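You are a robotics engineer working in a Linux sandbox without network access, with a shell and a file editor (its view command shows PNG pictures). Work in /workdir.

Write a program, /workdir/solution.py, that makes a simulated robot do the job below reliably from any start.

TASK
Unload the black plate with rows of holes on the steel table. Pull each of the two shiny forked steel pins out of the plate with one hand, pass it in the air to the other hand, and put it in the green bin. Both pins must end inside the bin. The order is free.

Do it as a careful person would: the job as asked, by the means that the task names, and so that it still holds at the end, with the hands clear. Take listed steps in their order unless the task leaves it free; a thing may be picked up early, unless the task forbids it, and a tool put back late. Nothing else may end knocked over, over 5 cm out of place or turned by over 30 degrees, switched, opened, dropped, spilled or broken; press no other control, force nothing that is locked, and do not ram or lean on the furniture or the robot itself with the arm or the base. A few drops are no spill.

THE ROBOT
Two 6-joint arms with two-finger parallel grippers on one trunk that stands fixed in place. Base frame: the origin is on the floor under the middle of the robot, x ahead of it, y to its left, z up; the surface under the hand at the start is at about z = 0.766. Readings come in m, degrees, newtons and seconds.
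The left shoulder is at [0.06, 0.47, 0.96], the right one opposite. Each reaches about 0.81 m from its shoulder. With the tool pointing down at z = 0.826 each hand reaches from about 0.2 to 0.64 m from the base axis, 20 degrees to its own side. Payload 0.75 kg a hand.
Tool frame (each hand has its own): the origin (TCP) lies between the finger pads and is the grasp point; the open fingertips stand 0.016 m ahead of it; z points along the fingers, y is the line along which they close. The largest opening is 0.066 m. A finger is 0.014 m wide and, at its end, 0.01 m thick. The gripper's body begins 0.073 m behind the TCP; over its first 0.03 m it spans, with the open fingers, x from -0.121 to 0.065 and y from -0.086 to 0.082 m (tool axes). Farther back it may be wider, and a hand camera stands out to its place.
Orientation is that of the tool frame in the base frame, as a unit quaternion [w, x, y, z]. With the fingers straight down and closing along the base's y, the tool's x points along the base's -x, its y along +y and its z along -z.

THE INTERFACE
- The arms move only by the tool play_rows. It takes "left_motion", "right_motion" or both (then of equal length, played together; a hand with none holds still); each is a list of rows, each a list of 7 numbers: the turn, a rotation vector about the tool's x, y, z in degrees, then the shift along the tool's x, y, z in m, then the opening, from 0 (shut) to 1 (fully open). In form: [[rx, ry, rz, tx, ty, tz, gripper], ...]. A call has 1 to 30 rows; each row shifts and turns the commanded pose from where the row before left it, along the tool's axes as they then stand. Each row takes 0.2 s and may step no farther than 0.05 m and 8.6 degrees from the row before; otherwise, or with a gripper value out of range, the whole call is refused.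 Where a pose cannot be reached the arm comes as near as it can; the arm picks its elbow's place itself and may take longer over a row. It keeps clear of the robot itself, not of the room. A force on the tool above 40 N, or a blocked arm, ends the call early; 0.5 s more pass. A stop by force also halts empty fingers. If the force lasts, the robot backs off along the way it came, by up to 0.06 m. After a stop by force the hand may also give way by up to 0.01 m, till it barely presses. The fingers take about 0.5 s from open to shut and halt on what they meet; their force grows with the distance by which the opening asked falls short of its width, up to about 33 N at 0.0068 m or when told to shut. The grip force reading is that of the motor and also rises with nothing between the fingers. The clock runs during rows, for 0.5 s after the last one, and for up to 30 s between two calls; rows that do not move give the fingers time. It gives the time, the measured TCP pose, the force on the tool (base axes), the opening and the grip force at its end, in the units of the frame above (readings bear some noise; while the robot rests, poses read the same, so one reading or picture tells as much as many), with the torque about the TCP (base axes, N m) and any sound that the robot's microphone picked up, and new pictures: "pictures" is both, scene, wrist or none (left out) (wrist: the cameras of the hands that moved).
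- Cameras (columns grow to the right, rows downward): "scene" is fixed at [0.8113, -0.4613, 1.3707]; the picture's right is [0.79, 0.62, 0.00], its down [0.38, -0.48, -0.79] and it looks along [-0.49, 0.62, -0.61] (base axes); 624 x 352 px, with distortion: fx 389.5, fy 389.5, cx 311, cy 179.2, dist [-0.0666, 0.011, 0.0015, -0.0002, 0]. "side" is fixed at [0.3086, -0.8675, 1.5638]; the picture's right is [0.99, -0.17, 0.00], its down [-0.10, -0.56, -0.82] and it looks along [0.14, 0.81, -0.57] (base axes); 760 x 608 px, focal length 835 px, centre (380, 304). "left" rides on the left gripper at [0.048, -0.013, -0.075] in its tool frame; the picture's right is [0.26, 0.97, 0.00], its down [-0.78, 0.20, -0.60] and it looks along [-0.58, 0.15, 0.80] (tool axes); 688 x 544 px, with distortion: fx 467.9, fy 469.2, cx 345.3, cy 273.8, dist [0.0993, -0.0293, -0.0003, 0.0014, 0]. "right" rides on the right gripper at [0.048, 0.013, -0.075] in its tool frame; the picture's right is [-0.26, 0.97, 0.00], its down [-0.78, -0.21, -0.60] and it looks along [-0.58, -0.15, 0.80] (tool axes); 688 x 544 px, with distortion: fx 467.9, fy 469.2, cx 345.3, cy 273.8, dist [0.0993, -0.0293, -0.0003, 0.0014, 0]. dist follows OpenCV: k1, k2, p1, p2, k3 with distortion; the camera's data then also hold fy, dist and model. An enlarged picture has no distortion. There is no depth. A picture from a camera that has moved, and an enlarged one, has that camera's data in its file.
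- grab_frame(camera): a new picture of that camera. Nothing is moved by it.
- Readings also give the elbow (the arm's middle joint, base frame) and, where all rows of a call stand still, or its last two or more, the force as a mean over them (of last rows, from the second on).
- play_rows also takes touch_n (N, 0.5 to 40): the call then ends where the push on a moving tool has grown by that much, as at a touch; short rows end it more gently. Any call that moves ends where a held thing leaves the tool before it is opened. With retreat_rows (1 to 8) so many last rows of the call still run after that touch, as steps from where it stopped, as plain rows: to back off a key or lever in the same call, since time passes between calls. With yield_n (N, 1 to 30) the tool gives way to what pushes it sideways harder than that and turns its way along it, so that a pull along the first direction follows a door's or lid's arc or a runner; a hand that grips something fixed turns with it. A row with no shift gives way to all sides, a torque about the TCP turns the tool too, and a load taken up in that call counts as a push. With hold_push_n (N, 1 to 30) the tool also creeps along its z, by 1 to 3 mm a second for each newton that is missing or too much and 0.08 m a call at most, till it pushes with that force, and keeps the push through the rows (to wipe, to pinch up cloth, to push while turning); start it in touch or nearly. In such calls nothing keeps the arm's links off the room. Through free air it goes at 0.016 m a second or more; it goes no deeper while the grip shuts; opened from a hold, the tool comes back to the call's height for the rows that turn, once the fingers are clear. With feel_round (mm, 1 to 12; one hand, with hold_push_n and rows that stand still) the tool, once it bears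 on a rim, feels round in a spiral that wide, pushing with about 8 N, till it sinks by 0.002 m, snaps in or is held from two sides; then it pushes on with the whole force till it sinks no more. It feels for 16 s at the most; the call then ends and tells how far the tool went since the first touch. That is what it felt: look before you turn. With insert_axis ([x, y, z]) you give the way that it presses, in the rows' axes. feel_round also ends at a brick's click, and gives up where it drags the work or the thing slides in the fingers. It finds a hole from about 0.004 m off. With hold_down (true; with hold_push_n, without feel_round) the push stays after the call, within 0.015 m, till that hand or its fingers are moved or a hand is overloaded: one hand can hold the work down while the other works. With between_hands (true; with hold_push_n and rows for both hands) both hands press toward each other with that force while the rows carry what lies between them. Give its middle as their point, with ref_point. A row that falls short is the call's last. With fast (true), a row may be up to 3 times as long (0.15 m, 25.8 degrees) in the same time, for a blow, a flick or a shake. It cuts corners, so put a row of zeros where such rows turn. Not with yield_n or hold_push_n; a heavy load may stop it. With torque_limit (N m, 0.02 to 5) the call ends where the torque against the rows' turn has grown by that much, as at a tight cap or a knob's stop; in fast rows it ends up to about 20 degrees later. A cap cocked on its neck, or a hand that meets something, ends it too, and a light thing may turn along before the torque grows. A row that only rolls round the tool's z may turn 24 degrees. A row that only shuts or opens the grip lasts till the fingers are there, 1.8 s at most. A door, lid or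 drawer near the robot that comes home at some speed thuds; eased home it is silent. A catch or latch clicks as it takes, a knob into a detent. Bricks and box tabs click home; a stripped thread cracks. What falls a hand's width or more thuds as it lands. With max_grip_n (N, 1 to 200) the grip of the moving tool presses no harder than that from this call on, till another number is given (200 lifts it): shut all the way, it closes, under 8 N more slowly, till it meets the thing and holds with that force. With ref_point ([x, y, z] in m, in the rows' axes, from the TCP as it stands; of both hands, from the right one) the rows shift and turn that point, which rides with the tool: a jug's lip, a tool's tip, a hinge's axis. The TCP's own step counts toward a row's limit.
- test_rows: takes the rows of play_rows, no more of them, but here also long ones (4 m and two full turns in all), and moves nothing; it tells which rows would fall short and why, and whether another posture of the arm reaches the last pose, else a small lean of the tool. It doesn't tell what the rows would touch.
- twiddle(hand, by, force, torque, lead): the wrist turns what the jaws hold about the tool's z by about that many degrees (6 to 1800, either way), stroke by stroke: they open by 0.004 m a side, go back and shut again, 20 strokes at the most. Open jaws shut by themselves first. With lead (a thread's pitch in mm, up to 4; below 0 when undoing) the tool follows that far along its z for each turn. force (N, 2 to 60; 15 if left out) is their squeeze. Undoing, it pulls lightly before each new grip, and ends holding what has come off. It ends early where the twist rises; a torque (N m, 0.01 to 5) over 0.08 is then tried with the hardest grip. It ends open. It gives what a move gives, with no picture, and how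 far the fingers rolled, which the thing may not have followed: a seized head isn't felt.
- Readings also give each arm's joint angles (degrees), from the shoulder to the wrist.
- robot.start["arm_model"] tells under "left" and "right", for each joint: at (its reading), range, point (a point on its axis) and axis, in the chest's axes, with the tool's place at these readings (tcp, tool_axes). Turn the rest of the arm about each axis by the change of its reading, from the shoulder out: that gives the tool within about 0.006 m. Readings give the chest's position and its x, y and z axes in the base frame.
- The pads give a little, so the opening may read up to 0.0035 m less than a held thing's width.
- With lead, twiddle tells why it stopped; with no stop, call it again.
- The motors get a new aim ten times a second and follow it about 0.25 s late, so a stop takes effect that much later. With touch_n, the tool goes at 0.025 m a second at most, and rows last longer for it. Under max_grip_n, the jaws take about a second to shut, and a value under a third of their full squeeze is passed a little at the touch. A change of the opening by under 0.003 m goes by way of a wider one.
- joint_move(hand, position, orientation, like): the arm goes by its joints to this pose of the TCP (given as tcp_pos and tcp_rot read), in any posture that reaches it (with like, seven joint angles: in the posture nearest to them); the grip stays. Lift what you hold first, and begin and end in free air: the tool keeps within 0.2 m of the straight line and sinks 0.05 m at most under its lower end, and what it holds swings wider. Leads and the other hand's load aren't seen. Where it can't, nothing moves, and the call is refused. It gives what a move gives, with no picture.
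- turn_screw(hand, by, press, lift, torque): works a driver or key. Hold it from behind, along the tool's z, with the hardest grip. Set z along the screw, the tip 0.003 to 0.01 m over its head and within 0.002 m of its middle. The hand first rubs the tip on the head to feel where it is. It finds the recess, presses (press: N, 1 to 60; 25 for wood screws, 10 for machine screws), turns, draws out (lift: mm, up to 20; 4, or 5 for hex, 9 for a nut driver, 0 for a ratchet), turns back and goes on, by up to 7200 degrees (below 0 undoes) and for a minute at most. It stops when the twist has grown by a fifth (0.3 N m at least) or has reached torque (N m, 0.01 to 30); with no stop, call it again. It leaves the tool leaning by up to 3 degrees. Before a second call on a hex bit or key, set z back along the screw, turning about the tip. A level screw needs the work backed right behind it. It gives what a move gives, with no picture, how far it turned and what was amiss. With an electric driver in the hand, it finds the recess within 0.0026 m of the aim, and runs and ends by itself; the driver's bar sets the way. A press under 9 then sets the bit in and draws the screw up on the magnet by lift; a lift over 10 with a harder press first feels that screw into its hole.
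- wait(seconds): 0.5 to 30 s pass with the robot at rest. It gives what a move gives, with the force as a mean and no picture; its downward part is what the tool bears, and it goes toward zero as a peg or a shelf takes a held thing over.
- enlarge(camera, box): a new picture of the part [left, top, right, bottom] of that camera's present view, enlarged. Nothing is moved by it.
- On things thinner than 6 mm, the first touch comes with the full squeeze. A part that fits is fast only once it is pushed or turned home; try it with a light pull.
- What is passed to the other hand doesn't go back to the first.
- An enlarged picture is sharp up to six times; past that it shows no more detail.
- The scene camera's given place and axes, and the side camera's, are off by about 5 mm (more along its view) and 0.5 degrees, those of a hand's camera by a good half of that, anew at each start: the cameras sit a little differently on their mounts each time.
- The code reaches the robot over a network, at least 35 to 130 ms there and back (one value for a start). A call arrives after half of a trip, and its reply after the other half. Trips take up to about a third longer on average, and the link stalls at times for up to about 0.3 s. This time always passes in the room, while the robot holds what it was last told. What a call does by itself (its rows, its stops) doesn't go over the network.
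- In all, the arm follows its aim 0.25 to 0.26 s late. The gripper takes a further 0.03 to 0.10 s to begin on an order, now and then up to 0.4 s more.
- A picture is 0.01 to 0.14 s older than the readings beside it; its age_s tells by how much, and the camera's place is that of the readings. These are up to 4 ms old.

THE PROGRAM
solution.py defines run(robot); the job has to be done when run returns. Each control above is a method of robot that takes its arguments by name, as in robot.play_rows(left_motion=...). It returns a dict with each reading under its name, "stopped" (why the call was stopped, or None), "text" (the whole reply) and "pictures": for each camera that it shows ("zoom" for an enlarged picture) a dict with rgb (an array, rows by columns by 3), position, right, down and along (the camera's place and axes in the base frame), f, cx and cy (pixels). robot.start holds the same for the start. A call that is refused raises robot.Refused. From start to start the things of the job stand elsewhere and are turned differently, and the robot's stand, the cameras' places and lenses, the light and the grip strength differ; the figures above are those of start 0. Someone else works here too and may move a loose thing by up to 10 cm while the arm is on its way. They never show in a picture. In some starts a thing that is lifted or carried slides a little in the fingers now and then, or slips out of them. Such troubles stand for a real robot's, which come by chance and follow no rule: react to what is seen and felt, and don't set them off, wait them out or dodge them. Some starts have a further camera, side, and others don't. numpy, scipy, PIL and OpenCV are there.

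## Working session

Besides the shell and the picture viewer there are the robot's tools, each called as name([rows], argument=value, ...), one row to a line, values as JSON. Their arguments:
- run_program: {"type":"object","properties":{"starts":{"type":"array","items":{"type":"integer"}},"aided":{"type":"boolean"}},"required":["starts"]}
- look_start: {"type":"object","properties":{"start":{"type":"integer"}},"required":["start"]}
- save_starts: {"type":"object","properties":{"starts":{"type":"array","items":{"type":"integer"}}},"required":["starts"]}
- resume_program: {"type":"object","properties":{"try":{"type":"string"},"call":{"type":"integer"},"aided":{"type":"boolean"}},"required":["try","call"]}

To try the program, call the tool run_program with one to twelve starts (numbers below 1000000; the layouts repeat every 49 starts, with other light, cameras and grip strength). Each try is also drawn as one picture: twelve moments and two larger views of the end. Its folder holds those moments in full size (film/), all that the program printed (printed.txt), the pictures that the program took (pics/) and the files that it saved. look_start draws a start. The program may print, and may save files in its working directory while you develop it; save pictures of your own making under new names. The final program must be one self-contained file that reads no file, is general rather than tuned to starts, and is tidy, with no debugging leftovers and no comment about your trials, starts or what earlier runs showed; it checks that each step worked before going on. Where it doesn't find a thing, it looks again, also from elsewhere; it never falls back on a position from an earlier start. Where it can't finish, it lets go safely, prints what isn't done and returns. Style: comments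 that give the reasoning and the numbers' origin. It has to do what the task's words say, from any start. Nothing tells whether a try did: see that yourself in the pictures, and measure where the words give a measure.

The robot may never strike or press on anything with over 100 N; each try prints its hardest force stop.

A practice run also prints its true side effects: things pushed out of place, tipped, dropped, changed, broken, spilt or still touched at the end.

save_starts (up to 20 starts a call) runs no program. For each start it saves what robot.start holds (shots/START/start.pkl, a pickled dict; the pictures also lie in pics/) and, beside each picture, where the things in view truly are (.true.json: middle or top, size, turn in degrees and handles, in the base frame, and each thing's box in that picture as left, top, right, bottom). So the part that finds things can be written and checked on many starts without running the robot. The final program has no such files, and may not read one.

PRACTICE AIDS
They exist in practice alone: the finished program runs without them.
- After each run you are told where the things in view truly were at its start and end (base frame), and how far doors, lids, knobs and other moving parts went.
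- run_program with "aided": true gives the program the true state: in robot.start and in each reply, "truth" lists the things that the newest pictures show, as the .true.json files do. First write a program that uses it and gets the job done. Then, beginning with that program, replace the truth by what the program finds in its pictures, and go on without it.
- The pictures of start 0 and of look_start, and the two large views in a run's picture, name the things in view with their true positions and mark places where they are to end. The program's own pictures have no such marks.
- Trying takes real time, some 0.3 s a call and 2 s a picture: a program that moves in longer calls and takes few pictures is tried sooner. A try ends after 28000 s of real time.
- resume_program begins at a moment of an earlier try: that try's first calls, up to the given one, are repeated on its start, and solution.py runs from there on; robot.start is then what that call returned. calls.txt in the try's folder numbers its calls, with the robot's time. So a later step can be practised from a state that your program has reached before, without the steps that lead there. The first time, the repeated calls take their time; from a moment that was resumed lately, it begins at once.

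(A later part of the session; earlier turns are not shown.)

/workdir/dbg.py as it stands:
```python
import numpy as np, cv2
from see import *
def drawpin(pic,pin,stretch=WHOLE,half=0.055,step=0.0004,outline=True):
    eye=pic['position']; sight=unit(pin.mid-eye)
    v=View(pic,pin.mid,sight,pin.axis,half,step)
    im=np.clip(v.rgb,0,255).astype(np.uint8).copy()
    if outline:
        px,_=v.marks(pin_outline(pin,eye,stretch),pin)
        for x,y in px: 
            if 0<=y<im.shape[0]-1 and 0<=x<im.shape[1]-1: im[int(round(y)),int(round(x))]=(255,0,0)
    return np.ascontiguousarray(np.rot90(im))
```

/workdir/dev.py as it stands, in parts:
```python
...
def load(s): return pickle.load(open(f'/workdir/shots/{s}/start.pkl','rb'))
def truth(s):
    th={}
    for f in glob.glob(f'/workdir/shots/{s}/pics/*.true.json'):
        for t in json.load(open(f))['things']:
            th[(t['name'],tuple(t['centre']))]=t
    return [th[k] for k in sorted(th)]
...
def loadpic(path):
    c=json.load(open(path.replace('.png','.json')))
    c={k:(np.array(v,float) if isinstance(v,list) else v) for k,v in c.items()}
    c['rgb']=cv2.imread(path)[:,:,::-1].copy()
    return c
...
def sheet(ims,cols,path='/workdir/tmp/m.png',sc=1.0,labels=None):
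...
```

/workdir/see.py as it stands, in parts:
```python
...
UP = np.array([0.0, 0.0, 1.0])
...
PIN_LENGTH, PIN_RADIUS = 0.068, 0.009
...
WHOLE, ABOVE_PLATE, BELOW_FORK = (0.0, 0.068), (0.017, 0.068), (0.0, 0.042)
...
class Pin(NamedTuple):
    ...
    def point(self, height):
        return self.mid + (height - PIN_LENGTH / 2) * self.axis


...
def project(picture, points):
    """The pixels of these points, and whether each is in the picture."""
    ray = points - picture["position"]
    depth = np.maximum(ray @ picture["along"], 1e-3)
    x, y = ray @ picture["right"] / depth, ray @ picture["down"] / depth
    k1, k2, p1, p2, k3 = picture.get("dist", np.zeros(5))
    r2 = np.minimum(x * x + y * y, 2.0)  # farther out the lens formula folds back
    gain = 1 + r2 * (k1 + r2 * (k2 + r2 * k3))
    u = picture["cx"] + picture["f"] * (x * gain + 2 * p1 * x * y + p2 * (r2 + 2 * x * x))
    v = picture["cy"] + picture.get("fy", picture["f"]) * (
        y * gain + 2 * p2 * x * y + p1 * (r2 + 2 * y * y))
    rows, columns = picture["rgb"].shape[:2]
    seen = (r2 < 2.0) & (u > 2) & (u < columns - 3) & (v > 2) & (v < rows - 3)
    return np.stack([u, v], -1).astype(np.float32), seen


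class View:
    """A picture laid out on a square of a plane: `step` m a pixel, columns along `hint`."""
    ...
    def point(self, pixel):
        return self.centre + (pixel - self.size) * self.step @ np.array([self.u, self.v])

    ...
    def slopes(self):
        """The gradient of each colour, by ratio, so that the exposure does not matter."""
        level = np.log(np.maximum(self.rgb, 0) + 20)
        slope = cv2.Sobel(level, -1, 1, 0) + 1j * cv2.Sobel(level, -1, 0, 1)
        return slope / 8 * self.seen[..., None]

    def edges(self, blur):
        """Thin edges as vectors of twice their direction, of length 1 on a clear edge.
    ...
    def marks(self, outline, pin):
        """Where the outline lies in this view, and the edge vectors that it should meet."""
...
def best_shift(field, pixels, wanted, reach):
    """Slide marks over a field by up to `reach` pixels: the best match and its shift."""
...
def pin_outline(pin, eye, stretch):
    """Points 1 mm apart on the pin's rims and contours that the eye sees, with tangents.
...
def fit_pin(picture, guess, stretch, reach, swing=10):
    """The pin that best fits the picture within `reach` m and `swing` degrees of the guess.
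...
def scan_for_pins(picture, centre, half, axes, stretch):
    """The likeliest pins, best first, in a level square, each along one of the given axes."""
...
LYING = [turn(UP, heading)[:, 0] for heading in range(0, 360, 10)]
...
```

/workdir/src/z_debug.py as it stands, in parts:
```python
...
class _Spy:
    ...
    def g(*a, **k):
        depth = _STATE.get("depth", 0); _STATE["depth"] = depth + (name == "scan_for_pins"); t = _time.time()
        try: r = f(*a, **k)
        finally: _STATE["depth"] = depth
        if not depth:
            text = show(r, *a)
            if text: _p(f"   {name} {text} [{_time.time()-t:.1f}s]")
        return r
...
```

View /workdir/tmp/m.png

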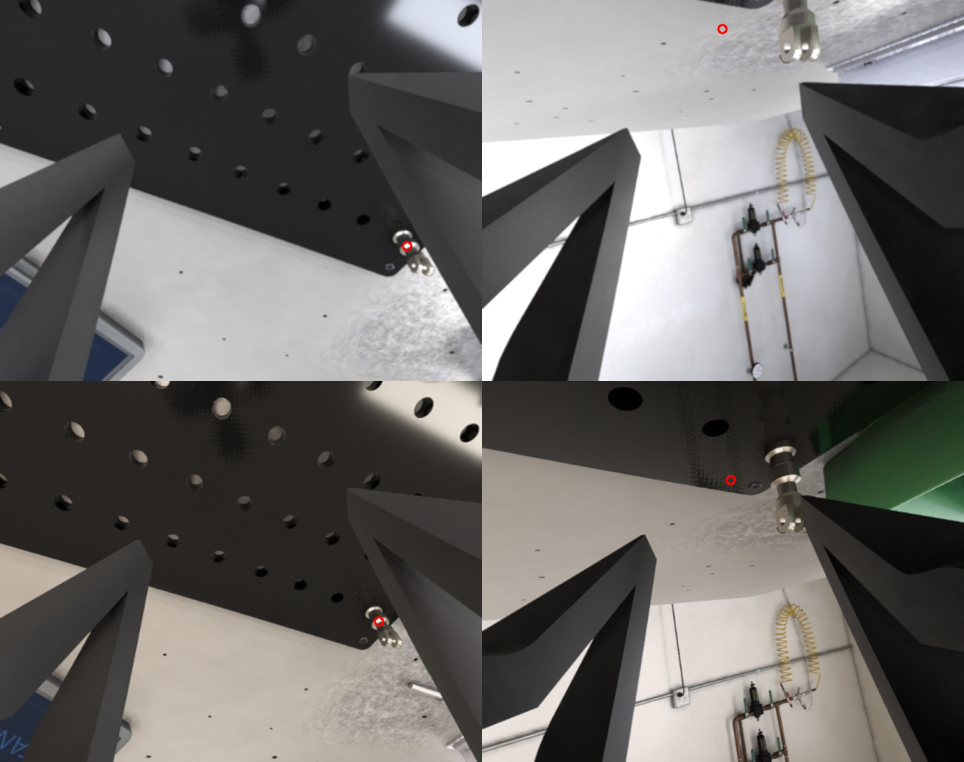

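```bash
cd /workdir && python3 -c "
from dev import *
s=load(0)
for k in ('left','right'):
    m=s['arm_model'][k]
    print(k, {a:np.round(b,3).tolist() for a,b in m.items()})
for t in truth(0): print(t['name'],t['centre'],t.get('size'))
"; tail -8 runs/009_start10/debug.txt | cut -c1-420; tail -5 runs/010_start22/debug.txt | cut -c1-300; tail -5 runs/010_start23/debug.txt | cut -c1-300; sed -n '18,26p' runs/009_start10/calls.txt | cut -c1-150
```

```text
#21 grab_frame {'camera': 'right'} [('burred ', [0.555, 0.005, 0.784], -80.0, 0), ('green p', [0.329, 0.176, 0.78], -167.0, 0), ('burred ', [0.555, -0.18, 0.784], -65.0, 0)]
   fit_pin 0.68 [ 0.549 -0.177  0.776] ax [-0.004  0.01   1.   ] moved [1 0 0] [1.0s]
   grip_pose [ 0.549 -0.177  0.799 45.     0.    -0.88 ] miss [0.7 0.2 0.4] ease [1.] [0.0s]
#22 play_rows r t49.2 [ 0.549 -0.177  0.799] gap 0.0164 F [-8 -6  4] q [ 31  37 101   2  -3  -3] 
   note_held right [0.016 0.    0.016] [-0.71   0.    -0.704] [0.0s]
#23 play_rows r t52.4 [ 0.549 -0.177  0.892] gap 0.0 F [1 2 6] q [31 26 99  0 12  0] stopped in row 13 (right hand): the held thing left the tool; the commanded pose is now the measured one
   TEXT ["right joints allow a turn about the tool's z of: [180.0, -180.0]", 'stopped in row 13 (right hand): the held thing left the tool; the commanded pose is now the measured one']
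!! raise Dropped the pin slipped out of the right hand
#22 play_rows r t44.1 [ 0.553 -0.19   0.804] gap 0.0161 F [-11  -5   7] q [ 30  36 102  -8  -3   9] 
   note_held right [0.013 0.    0.013] [-0.686  0.    -0.727] [0.0s]
#23 play_rows r t47.5 [ 0.552 -0.192  0.896] gap 0.0 F [4 3 3] q [29 25 99  2 14  0] stopped in row 14 (right hand): the held thing left the tool; the commanded pose is now the measured one
   TEXT ["right joints allow a turn about the tool's z of: [180.0, -180.0]", 'stopped in row 14 (right hand): the held thing left the tool; the commanded pose is now the measured one']
!! raise Dropped the pin slipped out of the right hand
#61 play_rows r t122.0 [0.551 0.007 0.799] gap 0.018 F [-14 -16   5] q [44 55 63  0 17  0] 
   note_held right [0.011 0.    0.013] [-0.709  0.    -0.705] [0.0s]
#62 play_rows r t125.3 [0.549 0.005 0.882] gap 0.0 F [6 6 2] q [44 47 60  0 30  0] stopped in row 14 (right hand): the held thing left the tool; the commanded pose is now the measured one
   TEXT ["right joints allow a turn about the tool's z of: [170.0, -170.0]", 'stopped in row 14 (right hand): the held thing left the tool; the commanded pose is now the measured one']
!! raise Dropped the pin slipped out of the right hand
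18 44.4 s play_rows
19 44.5 s grab_frame
20 47.1 s play_rows
21 47.2 s grab_frame
22 49.2 s play_rows
23 52.4 s play_rowsTraceback (most recent call last):
  File "<string>", line 6, in <module>
    print(k, {a:np.round(b,3).tolist() for a,b in m.items()})
                ~~~~~~~~^^^^^
    return _wrapfunc(a, 'round', decimals=decimals, out=out)
    return _wrapit(obj, method, *args, **kwds)
    result = getattr(arr, method)(*args, **kwds)
numpy._core._exceptions._UFuncOutputCastingError: Cannot cast ufunc 'multiply' output from dtype('float64') to dtype('bool') with casting rule 'same_kind'
```

```bash
cd /workdir && sed -n '/drop_pose/,+16p' runs/010_start16/debug.txt | cut -c1-210 | grep -v "'scene'\|'side'"
```

```text
   drop_pose [  0.431   0.148   0.83    8.397 -49.752 -63.613] ease [0.985] [0.979] [2.8s]
#38 play_rows l t83.0 [0.431 0.144 0.881] gap 0.0163 F [ 1 -2  4] q [ 59  39  80 -50  78 104] 
#39 grab_frame {'camera': 'left'} [('burred ', [0.555, 0.005, 0.784], -80.0, 0), ('green p', [0.437, 0.188, 0.78], 28.0, 0), ('burred ', [0.436, 0.147, 0.895], 57.0, 34)]
   held [0.44  0.146 0.899] true-read mm [-4  1 -4]
   find_bin 3 Place(xy=array([0.448, 0.196]), yaw=26.0) [11.7s]
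#42 play_rows l t91.6 [0.442 0.155 0.835] gap 0.0163 F [-2  2  4] q [ 57  44  80 -51  76 108] 
#43 grab_frame {'camera': 'left'} [('burred ', [0.555, 0.005, 0.784], -80.0, 0), ('green p', [0.437, 0.188, 0.78], 28.0, 0), ('burred ', [0.446, 0.158, 0.849], 60.0, 34)]
   held [0.451 0.157 0.852] true-read mm [-5  1 -3]
#44 play_rows l t92.7 [0.442 0.155 0.834] gap 0.0354 F [-1  0  4] q [ 57  44  80 -51  76 108] 
#45 play_rows l t94.4 [0.44  0.159 0.859] gap 0.0354 F [ 0 -2 -8] q [ 57  42  80 -50  78 104] 
#46 play_rows l t95.8 [0.44  0.16  0.859] gap 0.0662 F [-1  0  0] q [ 57  42  80 -50  78 104] 
#47 grab_frame {'camera': 'left'} [('burred ', [0.555, 0.005, 0.784], -80.0, 0), ('green p', [0.448, 0.191, 0.78], 30.0, 0), ('burred ', [0.449, 0.197, 0.763], -69.0, 91)]
#48 play_rows l t101.8 [0.241 0.22  0.998] gap 0.0662 F [  7 -12   1] q [ 54  -8 111   0  77   0] 
#49 play_rows r t102.9 [ 0.24  -0.241  0.997] gap 0.0662 F [ 1  1 -1] q [ 52 -11 114   0  77   0] 
#50 play_rows r t105.5 [ 0.456 -0.208  0.953] gap 0.0662 F [-16 -10  -4] q [33 24 76  0 79  0] 
   drop_pose [  0.463   0.158   0.827  -3.333 -49.847  81.196] ease [0.945] [0.946] [2.0s]
#77 play_rows l t163.4 [0.462 0.156 0.875] gap 0.0168 F [-12  19   0] q [ 54  48  64 -46  89 -56] 
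#78 grab_frame {'camera': 'left'} [('burred ', [0.454, 0.144, 0.863], 46.0, 127), ('green p', [0.448, 0.191, 0.78], 30.0, 0), ('burred ', [0.449, 0.197, 0.763], -69.0, 91)]
   held [0.455 0.144 0.865] true-read mm [-1  0 -2]
   find_bin 3 Place(xy=array([0.448, 0.196]), yaw=26.0) [6.8s]
#81 play_rows l t170.9 [0.464 0.156 0.832] gap 0.0168 F [-4  2  5] q [ 54  52  65 -46  86 -53] 
#82 grab_frame {'camera': 'left'} [('burred ', [0.456, 0.144, 0.82], 46.0, 127), ('green p', [0.448, 0.191, 0.78], 30.0, 0), ('burred ', [0.449, 0.197, 0.763], -69.0, 91)]
   held [0.458 0.144 0.821] true-read mm [-2  0 -1]
#83 play_rows l t172.3 [0.464 0.156 0.831] gap 0.0349 F [ 2 -4 -1] q [ 54  52  65 -46  86 -53] 
#84 play_rows l t173.9 [0.462 0.161 0.857] gap 0.0349 F [ 2 -4 -8] q [ 54  50  65 -46  89 -56] 
#85 play_rows l t175.5 [0.462 0.161 0.857] gap 0.0658 F [ 5 -6  0] q [ 54  50  65 -46  89 -56] 
#86 grab_frame {'camera': 'left'} [('burred ', [0.487, 0.139, 0.763], -32.0, 91), ('green p', [0.448, 0.191, 0.78], 30.0, 0), ('burred ', [0.449, 0.197, 0.763], -69.0, 91)]
#87 play_rows l t181.5 [0.242 0.219 0.996] gap 0.0658 F [  8 -12   1] q [ 54  -8 111   0  77   0] 
```

View /workdir/runs/010_start16/film.png

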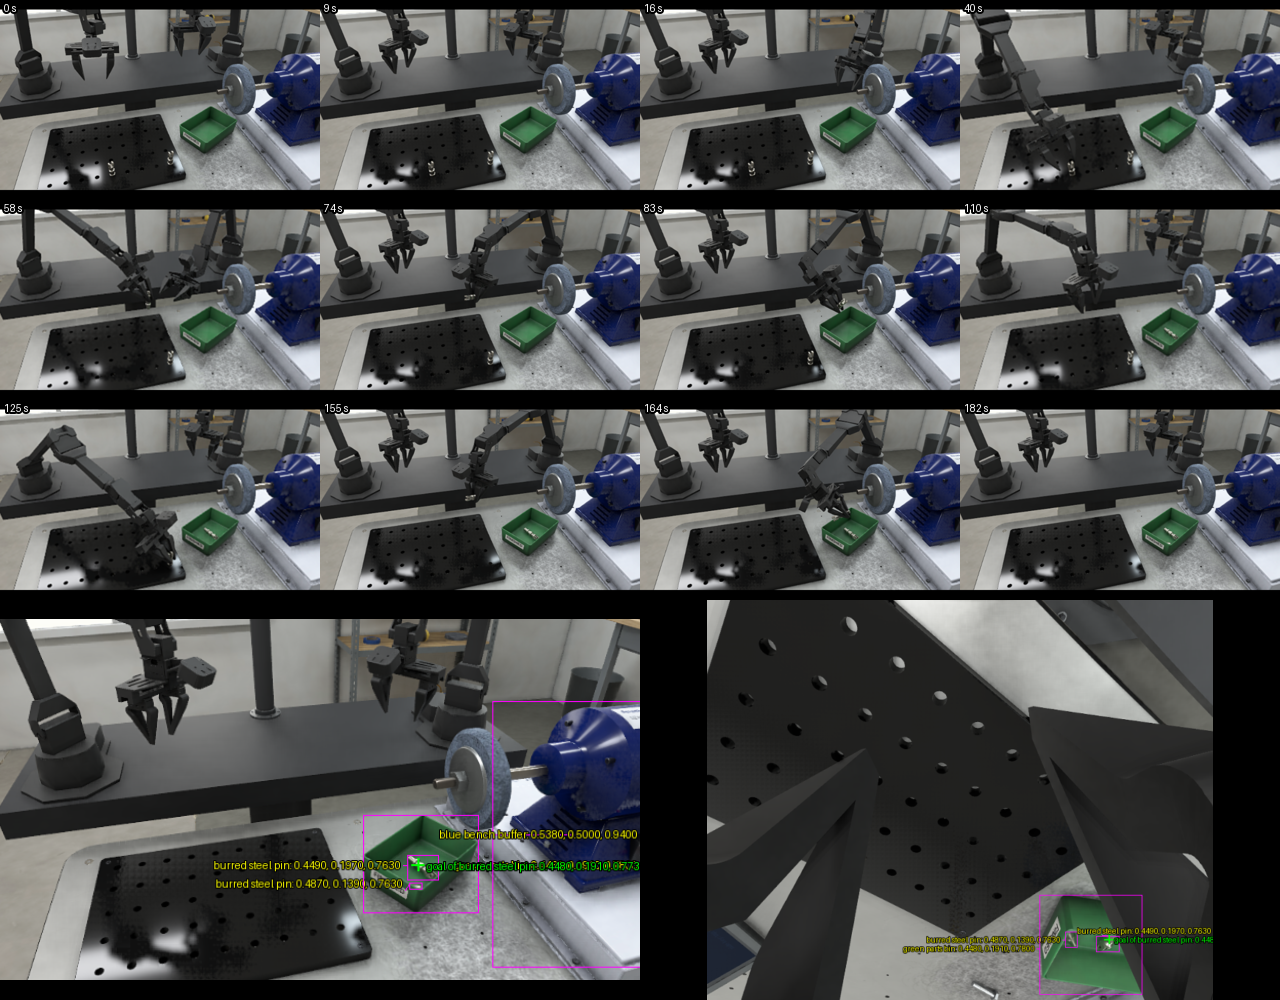

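```bash
cd /workdir && python3 -c "
from dev import *
s=load(0)
for k in ('left','right'):
    m=s['arm_model'][k]
    print(k, m)
for t in truth(0): print(t['name'],t['centre'],t.get('size'))
" | cut -c1-1200; cat t6.py; ls runs/004_start0 runs/006_start0 | head -30
```

```text
left {'at': [41.53, 11.81, 0.0, 86.96, 0.06, 81.93, 41.26], 'range': [[-175.0, 175.0], [-104.0, 70.0], [0.0, 0.0], [2.0, 178.0], [-175.0, 175.0], [-105.0, 126.0], [-175.0, 175.0]], 'point': [[0.06, 0.47, -0.048], [0.06, 0.47, 0.0], [0.06, 0.47, 0.0], [0.1496, 0.3906, 0.2815], [0.2976, 0.2596, 0.2509], [0.3716, 0.1941, 0.2357], [0.3705, 0.1948, 0.1309]], 'axis': [[0.0, 0.0, -1.0], [0.663, 0.7486, 0.0], [0.0, 0.0, 0.0], [0.663, 0.7486, 0.0], [-0.7398, 0.6553, 0.1526], [0.6629, 0.7487, -0.001], [0.01, -0.0075, 0.9999]], 'slides': [False, False, False, False, False, False, False], 'tcp': [0.3696, 0.1955, 0.0359], 'tool_axes': [[-1.0, 0.0037, 0.0092], [0.0038, 1.0, 0.0074], [-0.0092, 0.0075, -0.9999]]}
right {'at': [52.46, 19.59, 0.0, 75.64, -0.02, 85.45, 52.4], 'range': [[-175.0, 175.0], [-104.0, 70.0], [0.0, 0.0], [2.0, 178.0], [-175.0, 175.0], [-105.0, 126.0], [-175.0, 175.0]], 'point': [[0.06, -0.47, -0.0481], [0.06, -0.47, 0.0], [0.06, -0.47, 0.0], [0.1555, -0.3458, 0.2627], [0.2768, -0.1879, 0.2444], [0.3375, -0.1089, 0.2353], [0.3368, -0.1099, 0.1306]], 'axis': [[0.0, 0.0, 1.0], [-0.7929, 0.6094, 0.0], [0.0, 0.0, 0.0], [-0.7929, 0.6094, 0.0], [0.6068, 0.7896, -0.0912], [-0.7929, 0.6093, -0.0003], [-0.0071, -0.0096, -0.9999]], 'slides': [False, False, False, False, False, False, False], 'tcp': [0.3362, -0.1108, 0.0356], 'tool_axes': [[-1.0, -0.0001, 0.0063], [-0.0002, 1.0, -0.0096], [-0.0063, -0.0096, -0.9999]]}
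blue bench buffer [0.538, 0.5, 0.94] None
bolt [0.695, 0.18, 0.759] [0.058, 0.02, 0.017]
buffer switch [0.641, 0.49, 0.878] None
buffer wheel spindle [0.535, 0.58, 1.003] None
burred steel pin [0.555, -0.18, 0.784] [0.018, 0.018, 0.068]
burred steel pin [0.555, 0.005, 0.784] [0.018, 0.018, 0.068]
cream regulator knob [0.23, 0.461, 0.785] None
green parts bin [0.525, 0.162, 0.78] [0.13, 0.19, 0.06]
from dev import load,truth; from see import *; import time
np.set_printoptions(precision=3,suppress=True,linewidth=200)
class R: pass
for s in (0,1,3,4,6,9,12,16,20,24,25,26,29,35,48):
    d=load(s);T=truth(s); r=R(); r.start=d
    pins=sorted([t['centre'] for t in T if t['name'].endswith(' pin')],key=lambda c:c[1]); b=[t for t in T if t['name'].endswith(' bin')][0]
    off=np.array(pins[0][:2])-[0.555,-0.18]
    if off[1]>0.1: off[1]-=0.185
    j=Job(r); j.plate=Place(np.array([0.448,-0.18])+off,0); j.bin=Place(np.array(b['centre'][:2]),b['yaw'])
    ax=np.array([-np.sin(np.radians(80)),0,-np.cos(np.radians(80))]); j.left.pin=Pin(ax*0.016,ax)
    d['left_finger_gap']=0.018; j.left.readings['left_finger_gap']=0.018
    t=time.time()
    try: dr=j.drop_pose(TURNED_DOWN); ho=hovering(dr); e=(j.ease(j.left,dr[None],0.035,j.left.pin)[0],j.ease_of_way(j.left,TURNED_DOWN,ho[None])[0])
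    except Failed as f: dr=f;e=0
    g=j.grip_pose(j.right,Pin(np.r_[np.array([0.555,0.005])+off,0.784],UP),FORK_GRIP,range(45,67,3))
    print(s,b['centre'][:2],b['yaw'],dr,np.round(e,2),round(time.time()-t,1))
runs/004_start0:
calls.txt
film
film.png
pics
printed.txt
solution.py

runs/006_start0:
calls.txt
film
film.png
log.pkl
pics
printed.txt
solution.py
```

```bash
cd /workdir && cat > t8.py <<'E'
# pins in the bin, in the left pictures after each release
import glob, re, sys, time, numpy as np, cv2
from dev import loadpic, sheet
from see import *
np.set_printoptions(precision=3,suppress=True,linewidth=200)
ims=[];labels=[]
for r in sorted(glob.glob('runs/010_*')):
    L=[l for l in open(r+'/debug.txt') if "grab_frame {'camera': 'left'}" in l]
    fs=sorted(glob.glob(r+'/pics/*_left.png'))[1:]
    for l,f in zip(L,fs):
        tr=eval(l[l.index('[('):])
        lying=[t for t in tr if t[0].startswith('burred') and t[1][2]<0.775]
        held=[t for t in tr if t[0].startswith('burred') and t[1][2]>0.79]
        if lying and not held:
            p=loadpic(f); ims.append(p['rgb']); labels.append(f'{r[-2:]} {len(lying)}')
sheet(ims[:16],4,sc=0.42,labels=labels[:16])
E
python3 t8.py
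```

```text
(no output)
```

View /workdir/tmp/m.png

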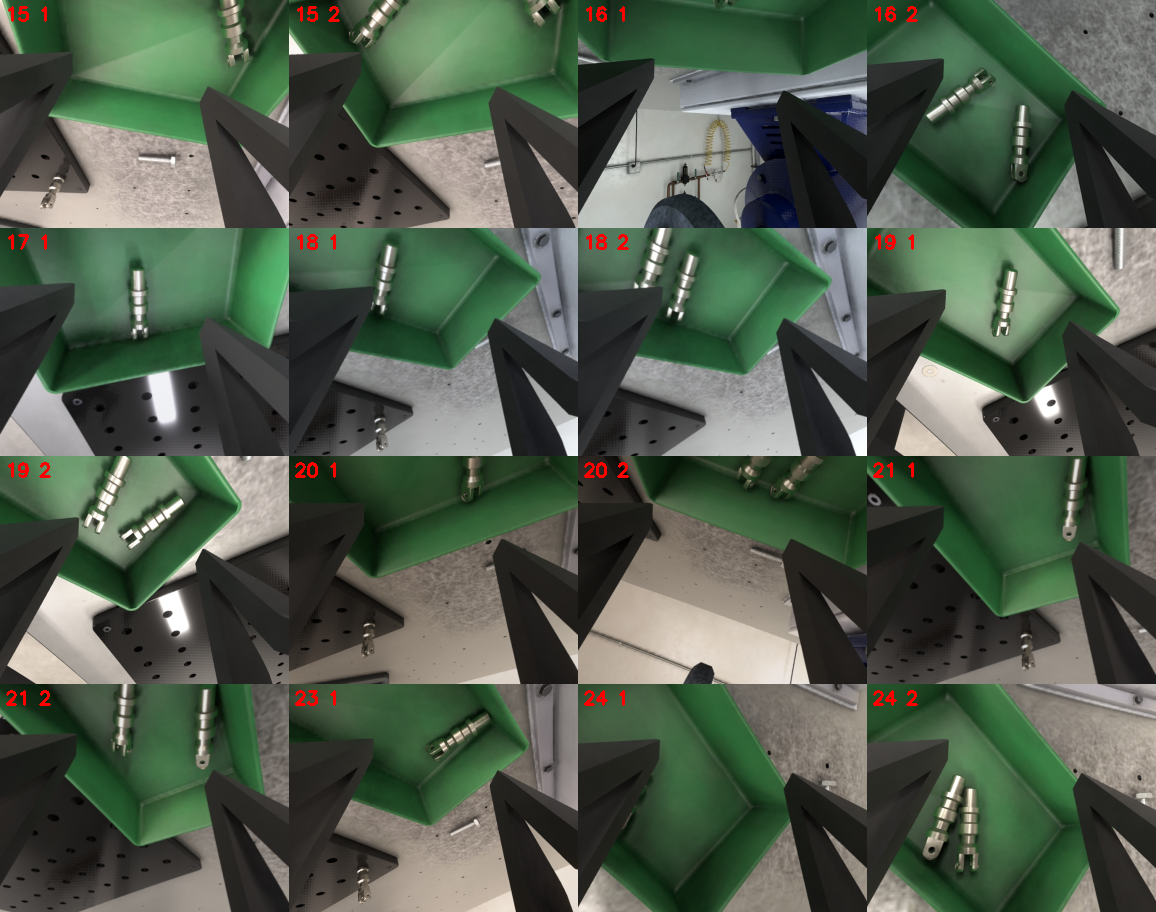

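```bash
cd /workdir && cat > t8.py <<'E'
# pins in the bin, in the left pictures after each release
import glob, re, sys, time, numpy as np, cv2
from dev import loadpic, sheet
from see import *
np.set_printoptions(precision=3,suppress=True,linewidth=200)
for r in ['runs/010_start%d'%i for i in (16,17,18,19,23,24)]:
    L=[l for l in open(r+'/debug.txt') if "grab_frame {'camera': 'left'}" in l]
    fs=sorted(glob.glob(r+'/pics/*_left.png'))[1:]
    for l,f in zip(L,fs):
        tr=eval(l[l.index('[('):])
        lying=[t for t in tr if t[0].startswith('burred') and t[1][2]<0.775]
        held=[t for t in tr if t[0].startswith('burred') and t[1][2]>0.79]
        if lying and not held:
            p=loadpic(f); b=[t for t in tr if t[0].startswith('green')][0]
            t=time.time()
            ps=scan_for_pins(p,np.r_[b[1][:2],0.767],0.16,LYING,WHOLE)
            print(r[-2:],[x[1:3] for x in lying],f'{time.time()-t:.1f}s')
            for q in ps: print('    ',round(q.score,2),q.mid,round(np.degrees(np.arctan2(q.axis[1],q.axis[0]))),round(q.axis[2],2))
E
python3 t8.py
```

```text
16 [([0.449, 0.197, 0.763], -69.0)] 3.5s
     0.08 [0.492 0.312 0.765] 155 -0.09
     0.0 [0.571 0.139 0.789] 16 -0.07
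     0.0 [0.534 0.147 0.795] -170 0.21
     0.0 [0.453 0.292 0.773] -116 0.15
16 [([0.487, 0.139, 0.763], -32.0), ([0.449, 0.197, 0.763], -69.0)] 5.1s
     0.2 [0.43  0.199 0.766] -46 -0.28
     0.19 [0.389 0.149 0.749] 30 -0.15
     0.18 [0.424 0.104 0.73 ] -151 0.15
     0.15 [0.517 0.11  0.749] 128 -0.27
17 [([0.439, 0.173, 0.763], 170.0)] 6.4s
     0.22 [0.512 0.052 0.745] 100 0.17
     0.16 [0.336 0.156 0.777] 136 -0.07
     0.15 [0.322 0.109 0.768] -145 -0.1
     0.14 [0.535 0.092 0.747] -140 0.08
18 [([0.373, 0.196, 0.763], 34.0)] 5.9s
     0.27 [0.496 0.336 0.774] -174 0.11
     0.0 [0.564 0.348 0.753] 9 -0.29
     0.0 [0.438 0.069 0.803] 123 0.43
     0.0 [0.499 0.304 0.8  ] -162 0.24
18 [([0.345, 0.198, 0.763], 24.0), ([0.377, 0.199, 0.763], 31.0)] 5.1s
     0.3 [0.501 0.331 0.779] -171 0.3
     0.18 [0.573 0.256 0.742] -9 -0.07
     0.0 [0.456 0.054 0.781] 121 0.24
19 [([0.368, 0.171, 0.763], 148.0)] 6.5s
     0.21 [0.244 0.16  0.75 ] 125 -0.05
     0.2 [0.448 0.162 0.771] -57 -0.23
     0.19 [0.189 0.09  0.76 ] -142 -0.15
     0.15 [0.485 0.048 0.76 ] -57 -0.03
19 [([0.395, 0.135, 0.763], 105.0), ([0.366, 0.173, 0.763], 129.0)] 5.0s
     0.32 [0.488 0.05  0.778] 128 0.29
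     0.2 [0.449 0.166 0.762] 30 0.12
     0.17 [0.238 0.109 0.752] 38 0.38
23 [([0.437, 0.245, 0.763], 0.0)] 5.1s
     0.34 [0.456 0.312 0.779] 2 -0.11
     0.28 [0.502 0.315 0.771] -177 0.09
     0.0 [0.601 0.304 0.741] -162 0.25
24 [([0.469, 0.177, 0.763], 158.0)] 4.0s
     0.18 [0.503 0.077 0.736] 43 -0.09
     0.15 [0.624 0.218 0.77 ] 144 0.12
     0.14 [0.472 0.174 0.762] -137 0.36
     0.12 [0.638 0.16  0.762] -12 -0.13
24 [([0.487, 0.166, 0.763], -2.0), ([0.467, 0.177, 0.763], 144.0)] 4.8s
     0.22 [0.452 0.151 0.752] 159 -0.02
     0.22 [0.481 0.181 0.787] -19 0.01
     0.19 [0.453 0.121 0.767] -139 -0.06
     0.19 [0.444 0.194 0.768] 129 0.1
```

```bash
cd /workdir && cat > t9.py <<'E'
import glob, re, sys, time, numpy as np, cv2, pickle
from dev import loadpic, sheet
from see import *
from dbg import drawpin
np.set_printoptions(precision=3,suppress=True,linewidth=200)
ims=[]
for r in ['runs/010_start%d'%i for i in (16,17,19,23,24)]:
    L=[l for l in open(r+'/debug.txt') if "grab_frame {'camera': 'left'}" in l]
    fs=sorted(glob.glob(r+'/pics/*_left.png'))[1:]
    for l,f in zip(L,fs):
        tr=eval(l[l.index('[('):])
        lying=[t for t in tr if t[0].startswith('burred') and t[1][2]<0.775]
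        held=[t for t in tr if t[0].startswith('burred') and t[1][2]>0.79]
        if lying and not held:
            p=loadpic(f)
            for t in lying:
                c=np.array(t[1])
                if not project(p,c)[1]: continue
                v=View(p,c,UP,np.array([1.,0,0]),0.1,0.001); fld=v.edges(1.4)
                sc=[]
                for a in LYING:
                    q=Pin(c,a); s,sh=best_shift(fld,*v.marks(pin_outline(q,v.eye,WHOLE),q),25); sc.append((s,sh,a))
                s,sh,a=max(sc,key=lambda x:x[0])
                f1=fit_pin(p,Pin(c+[*sh*0.001,0],a),WHOLE,0.012)
                f2=fit_pin(p,Pin(c+[*sh*0.001,0],-a),WHOLE,0.012)
                print(r[-2:],t[1:3],'eye',p['position']-c,round(s,2),sh,round(f1.score,2),round(f2.score,2),f1.mid,f1.axis)
                ims.append(drawpin(p,max(f1,f2,key=lambda q:q.score)))
sheet(ims,5,sc=0.8)
E
python3 t9.py
```

```text
16 ([0.487, 0.139, 0.763], -32.0) eye [-0.052  0.008  0.177] 0.25 [ 21 -25] 0.18 0.18 [0.506 0.107 0.751] [ 0.452 -0.845  0.286]
16 ([0.449, 0.197, 0.763], -69.0) eye [-0.014 -0.05   0.177] 0.29 [-18   4] 0.2 0.21 [0.429 0.2   0.766] [ 0.673 -0.68  -0.29 ]
17 ([0.439, 0.173, 0.763], 170.0) eye [-0.007  0.074  0.173] 0.25 [ 8 18] 0.18 0.18 [0.442 0.188 0.738] [ 0.999 -0.042  0.001]
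19 ([0.368, 0.171, 0.763], 148.0) eye [-0.013  0.082  0.179] 0.18 [25 22] 0.18 0.18 [0.391 0.191 0.762] [-0.874  0.486  0.012]
19 ([0.395, 0.135, 0.763], 105.0) eye [-0.023  0.085  0.173] 0.2 [22 22] 0.25 0.12 [0.42  0.149 0.751] [ 0.937  0.331 -0.112]
19 ([0.366, 0.173, 0.763], 129.0) eye [0.006 0.047 0.173] 0.21 [ -9 -11] 0.16 0.17 [0.358 0.16  0.755] [-0.558  0.794 -0.241]
23 ([0.437, 0.245, 0.763], 0.0) eye [-0.14  -0.015  0.16 ] 0.26 [-8 -8] 0.54 0.24 [0.436 0.238 0.753] [-0.004 -1.     0.017]
24 ([0.469, 0.177, 0.763], 158.0) eye [-0.018 -0.025  0.166] 0.21 [-3 -3] 0.15 0.18 [0.461 0.172 0.748] [ 0.635 -0.771  0.035]
24 ([0.487, 0.166, 0.763], -2.0) eye [-0.037 -0.013  0.169] 0.27 [-13  -6] 0.22 0.19 [0.477 0.161 0.754] [-0.936  0.344 -0.072]
24 ([0.467, 0.177, 0.763], 144.0) eye [-0.017 -0.024  0.169] 0.29 [8 9] 0.22 0.23 [0.491 0.189 0.742] [ 0.925 -0.377  0.049]
```

View /workdir/tmp/m.png

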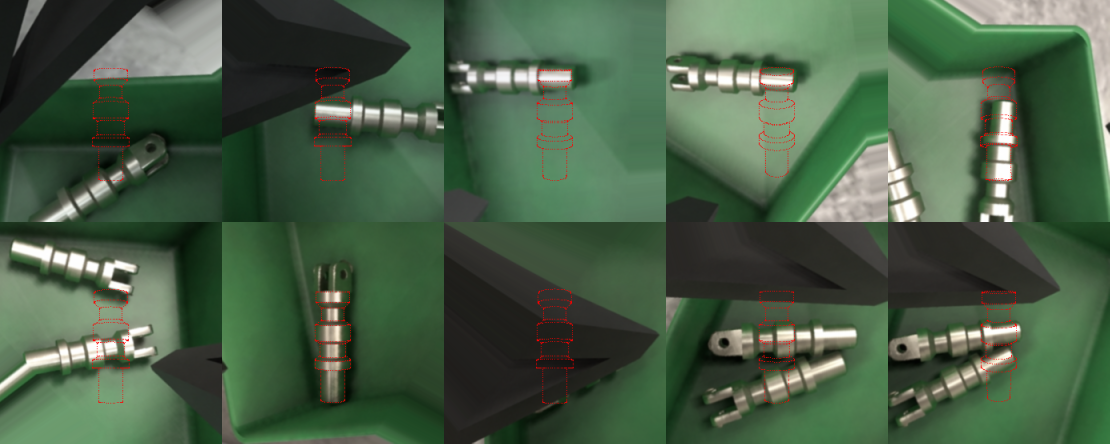

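```bash
cd /workdir && cat > scan2.py <<'E'
from see import *
def busy_patches(picture, centre, half, count=5, sat=0.06, show=None):
    view = View(picture, centre, UP, np.array([1.0, 0, 0]), half + PIN_LENGTH / 2, 0.001)
    slope = view.slopes().mean(2)
    slope /= np.abs(slope) + sat
    slope = slope * np.abs(slope)
    x, y = np.meshgrid(*[np.arange(-35, 36)] * 2)
    headings, rating = np.radians(np.arange(0, 180, 10)), []
    for heading in headings:
        own = (x + 1j * y) * np.exp(-1j * heading)
        box = ((np.abs(own.real) < 31) & (np.abs(own.imag) < 9)).astype(np.float32)
        turned = slope * np.exp(-1j * heading)
        parts = [cv2.filter2D(np.abs(part).astype(np.float32), -1, box / box.sum()) for part in (turned.real, turned.imag)]
        rating.append(np.sqrt(np.maximum(parts[0]*parts[1],0)))
    rating = np.array(rating)
    best = rating.max(0)
    if show is not None: show.append((view.rgb.clip(0,255).astype(np.uint8), (best*600).clip(0,255).astype(np.uint8)))
    peaks = np.argwhere((best == cv2.dilate(best, np.ones((25, 25)))) & (best>0.02))
    found = [Pin(view.point(p[::-1]), np.array([np.cos(h := headings[rating[:, p[0], p[1]].argmax()]), np.sin(h), 0]), best[tuple(p)]) for p in peaks]
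    return sorted(found, key=lambda p: -p.score)[:count]
E
cat > t8.py <<'E'
import glob, re, sys, time, numpy as np, cv2
from dev import loadpic, sheet
from scan2 import *
np.set_printoptions(precision=3,suppress=True,linewidth=200)
show=[]
for r in ['runs/010_start%d'%i for i in (16,17,18,19,23,24)]:
    L=[l for l in open(r+'/debug.txt') if "grab_frame {'camera': 'left'}" in l]
    fs=sorted(glob.glob(r+'/pics/*_left.png'))[1:]
    for l,f in zip(L,fs):
        tr=eval(l[l.index('[('):])
        lying=[t for t in tr if t[0].startswith('burred') and t[1][2]<0.775]
        held=[t for t in tr if t[0].startswith('burred') and t[1][2]>0.79]
        if lying and not held:
            p=loadpic(f); b=[t for t in tr if t[0].startswith('green')][0]
            t=time.time()
            ps=busy_patches(p,np.r_[b[1][:2],0.767],0.12,4,show=show)
            print(r[-2:],[x[1:3] for x in lying],f'{time.time()-t:.1f}s')
            for q in ps:
                fs_=[fit_pin(p,Pin(q.mid,s*q.axis),WHOLE,0.016) for s in (1,-1)]; g=max(fs_,key=lambda x:x.score)
                print('    ',round(q.score,2),q.mid[:2],round(np.degrees(np.arctan2(q.axis[1],q.axis[0]))),'->',[round(x.score,2) for x in fs_],g.mid,round(np.degrees(np.arctan2(g.axis[1],g.axis[0]))))
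sheet([i for s in show for i in s],6,sc=0.6)
E
python3 t8.py | sed 's/np.float[0-9]*//g'
```

```text
16 [([0.449, 0.197, 0.763], -69.0)] 0.3s
     0.08 [0.501 0.206] 130 -> [(0.09), (0.1)] [0.509 0.227 0.744] -73
     0.08 [0.487 0.233] 100 -> [(0.15), (0.15)] [0.514 0.251 0.736] -83
     0.07 [0.469 0.271] 110 -> [(0.14), (0.14)] [0.46  0.247 0.767] -87
     0.05 [0.602 0.151] 160 -> [0.0, (0.16)] [0.614 0.162 0.779] -7
16 [([0.487, 0.139, 0.763], -32.0), ([0.449, 0.197, 0.763], -69.0)] 0.3s
     0.28 [0.484 0.135] 70 -> [(0.2), (0.46)] [0.489 0.142 0.758] -117
     0.25 [0.447 0.199] 10 -> [(0.55), (0.31)] [0.451 0.201 0.761] 20
     0.17 [0.568 0.073] 110 -> [(0.14), (0.15)] [0.573 0.064 0.758] -66
     0.15 [0.574 0.049] 100 -> [(0.14), (0.2)] [0.596 0.03  0.746] -87
17 [([0.439, 0.173, 0.763], 170.0)] 0.2s
     0.28 [0.434 0.169] 80 -> [(0.24), (0.47)] [0.435 0.172 0.761] -101
     0.23 [0.326 0.104] 110 -> [(0.15), (0.17)] [0.337 0.103 0.748] -51
     0.18 [0.294 0.12 ] 10 -> [(0.12), (0.13)] [0.307 0.102 0.765] -161
     0.18 [0.418 0.043] 90 -> [(0.22), (0.2)] [ 0.413 -0.004  0.731] 86
18 [([0.373, 0.196, 0.763], 34.0)] 0.2s
     0.26 [0.37 0.21] 130 -> [(0.18), (0.42)] [0.375 0.206 0.752] -53
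     0.15 [0.424 0.325] 60 -> [(0.16), (0.19)] [0.414 0.309 0.77 ] -113
     0.15 [0.438 0.091] 160 -> [(0.16), (0.16)] [0.429 0.118 0.786] -24
     0.15 [0.53  0.252] 0 -> [(0.15), (0.18)] [0.529 0.243 0.772] 171
18 [([0.345, 0.198, 0.763], 24.0), ([0.377, 0.199, 0.763], 31.0)] 0.2s
     0.27 [0.372 0.213] 120 -> [(0.17), (0.43)] [0.378 0.21  0.752] -57
     0.15 [0.43  0.088] 160 -> [(0.19), (0.16)] [0.457 0.054 0.727] 161
     0.15 [0.53  0.249] 0 -> [(0.19), (0.16)] [0.498 0.247 0.77 ] -9
     0.15 [0.424 0.327] 60 -> [(0.14), (0.17)] [0.425 0.315 0.752] -103
19 [([0.368, 0.171, 0.763], 148.0)] 0.2s
     0.27 [0.364 0.183] 60 -> [(0.25), (0.54)] [0.366 0.174 0.752] -120
     0.24 [0.336 0.061] 150 -> [(0.13), (0.16)] [0.34  0.042 0.772] -43
     0.23 [0.351 0.038] 60 -> [(0.23), (0.17)] [0.359 0.    0.714] 66
     0.22 [0.36  0.056] 0 -> [(0.15), (0.13)] [0.377 0.057 0.785] 4
19 [([0.395, 0.135, 0.763], 105.0), ([0.366, 0.173, 0.763], 129.0)] 0.2s
     0.29 [0.388 0.146] 0 -> [(0.28), (0.5)] [0.392 0.138 0.752] -162
     0.27 [0.358 0.179] 30 -> [(0.32), (0.58)] [0.361 0.176 0.753] -139
     0.27 [0.359 0.155] 140 -> [(0.16), (0.2)] [0.36  0.14  0.751] -48
     0.26 [0.345 0.058] 160 -> [(0.13), (0.15)] [0.335 0.032 0.726] -5
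23 [([0.437, 0.245, 0.763], 0.0)] 0.2s
     0.29 [0.423 0.24 ] 100 -> [(0.22), (0.54)] [0.436 0.238 0.753] -90
     0.15 [0.457 0.303] 150 -> [(0.22), (0.18)] [0.459 0.321 0.764] 176
     0.13 [0.49 0.31] 50 -> [(0.2), (0.15)] [0.475 0.287 0.78 ] 37
     0.13 [0.533 0.265] 170 -> [(0.13), (0.17)] [0.568 0.251 0.751] -6
24 [([0.469, 0.177, 0.763], 158.0)] 0.2s
     0.15 [0.488 0.084] 160 -> [(0.14), (0.12)] [0.472 0.085 0.766] 142
     0.15 [0.479 0.11 ] 100 -> [(0.13), (0.14)] [0.484 0.086 0.751] -90
     0.13 [0.48 0.14] 90 -> [(0.05), (0.12)] [0.478 0.129 0.804] -110
     0.1 [0.642 0.213] 0 -> [(0.16), (0.15)] [0.696 0.219 0.743] 1
24 [([0.487, 0.166, 0.763], -2.0), ([0.467, 0.177, 0.763], 144.0)] 0.2s
     0.32 [0.482 0.156] 60 -> [(0.27), (0.59)] [0.48  0.163 0.76 ] -108
     0.16 [0.642 0.214] 0 -> [(0.16), (0.17)] [0.629 0.209 0.761] -170
     0.12 [0.627 0.098] 30 -> [(0.17), (0.18)] [0.61  0.088 0.778] -160
     0.12 [0.642 0.102] 0 -> [(0.1), (0.11)] [0.652 0.082 0.755] 175
```

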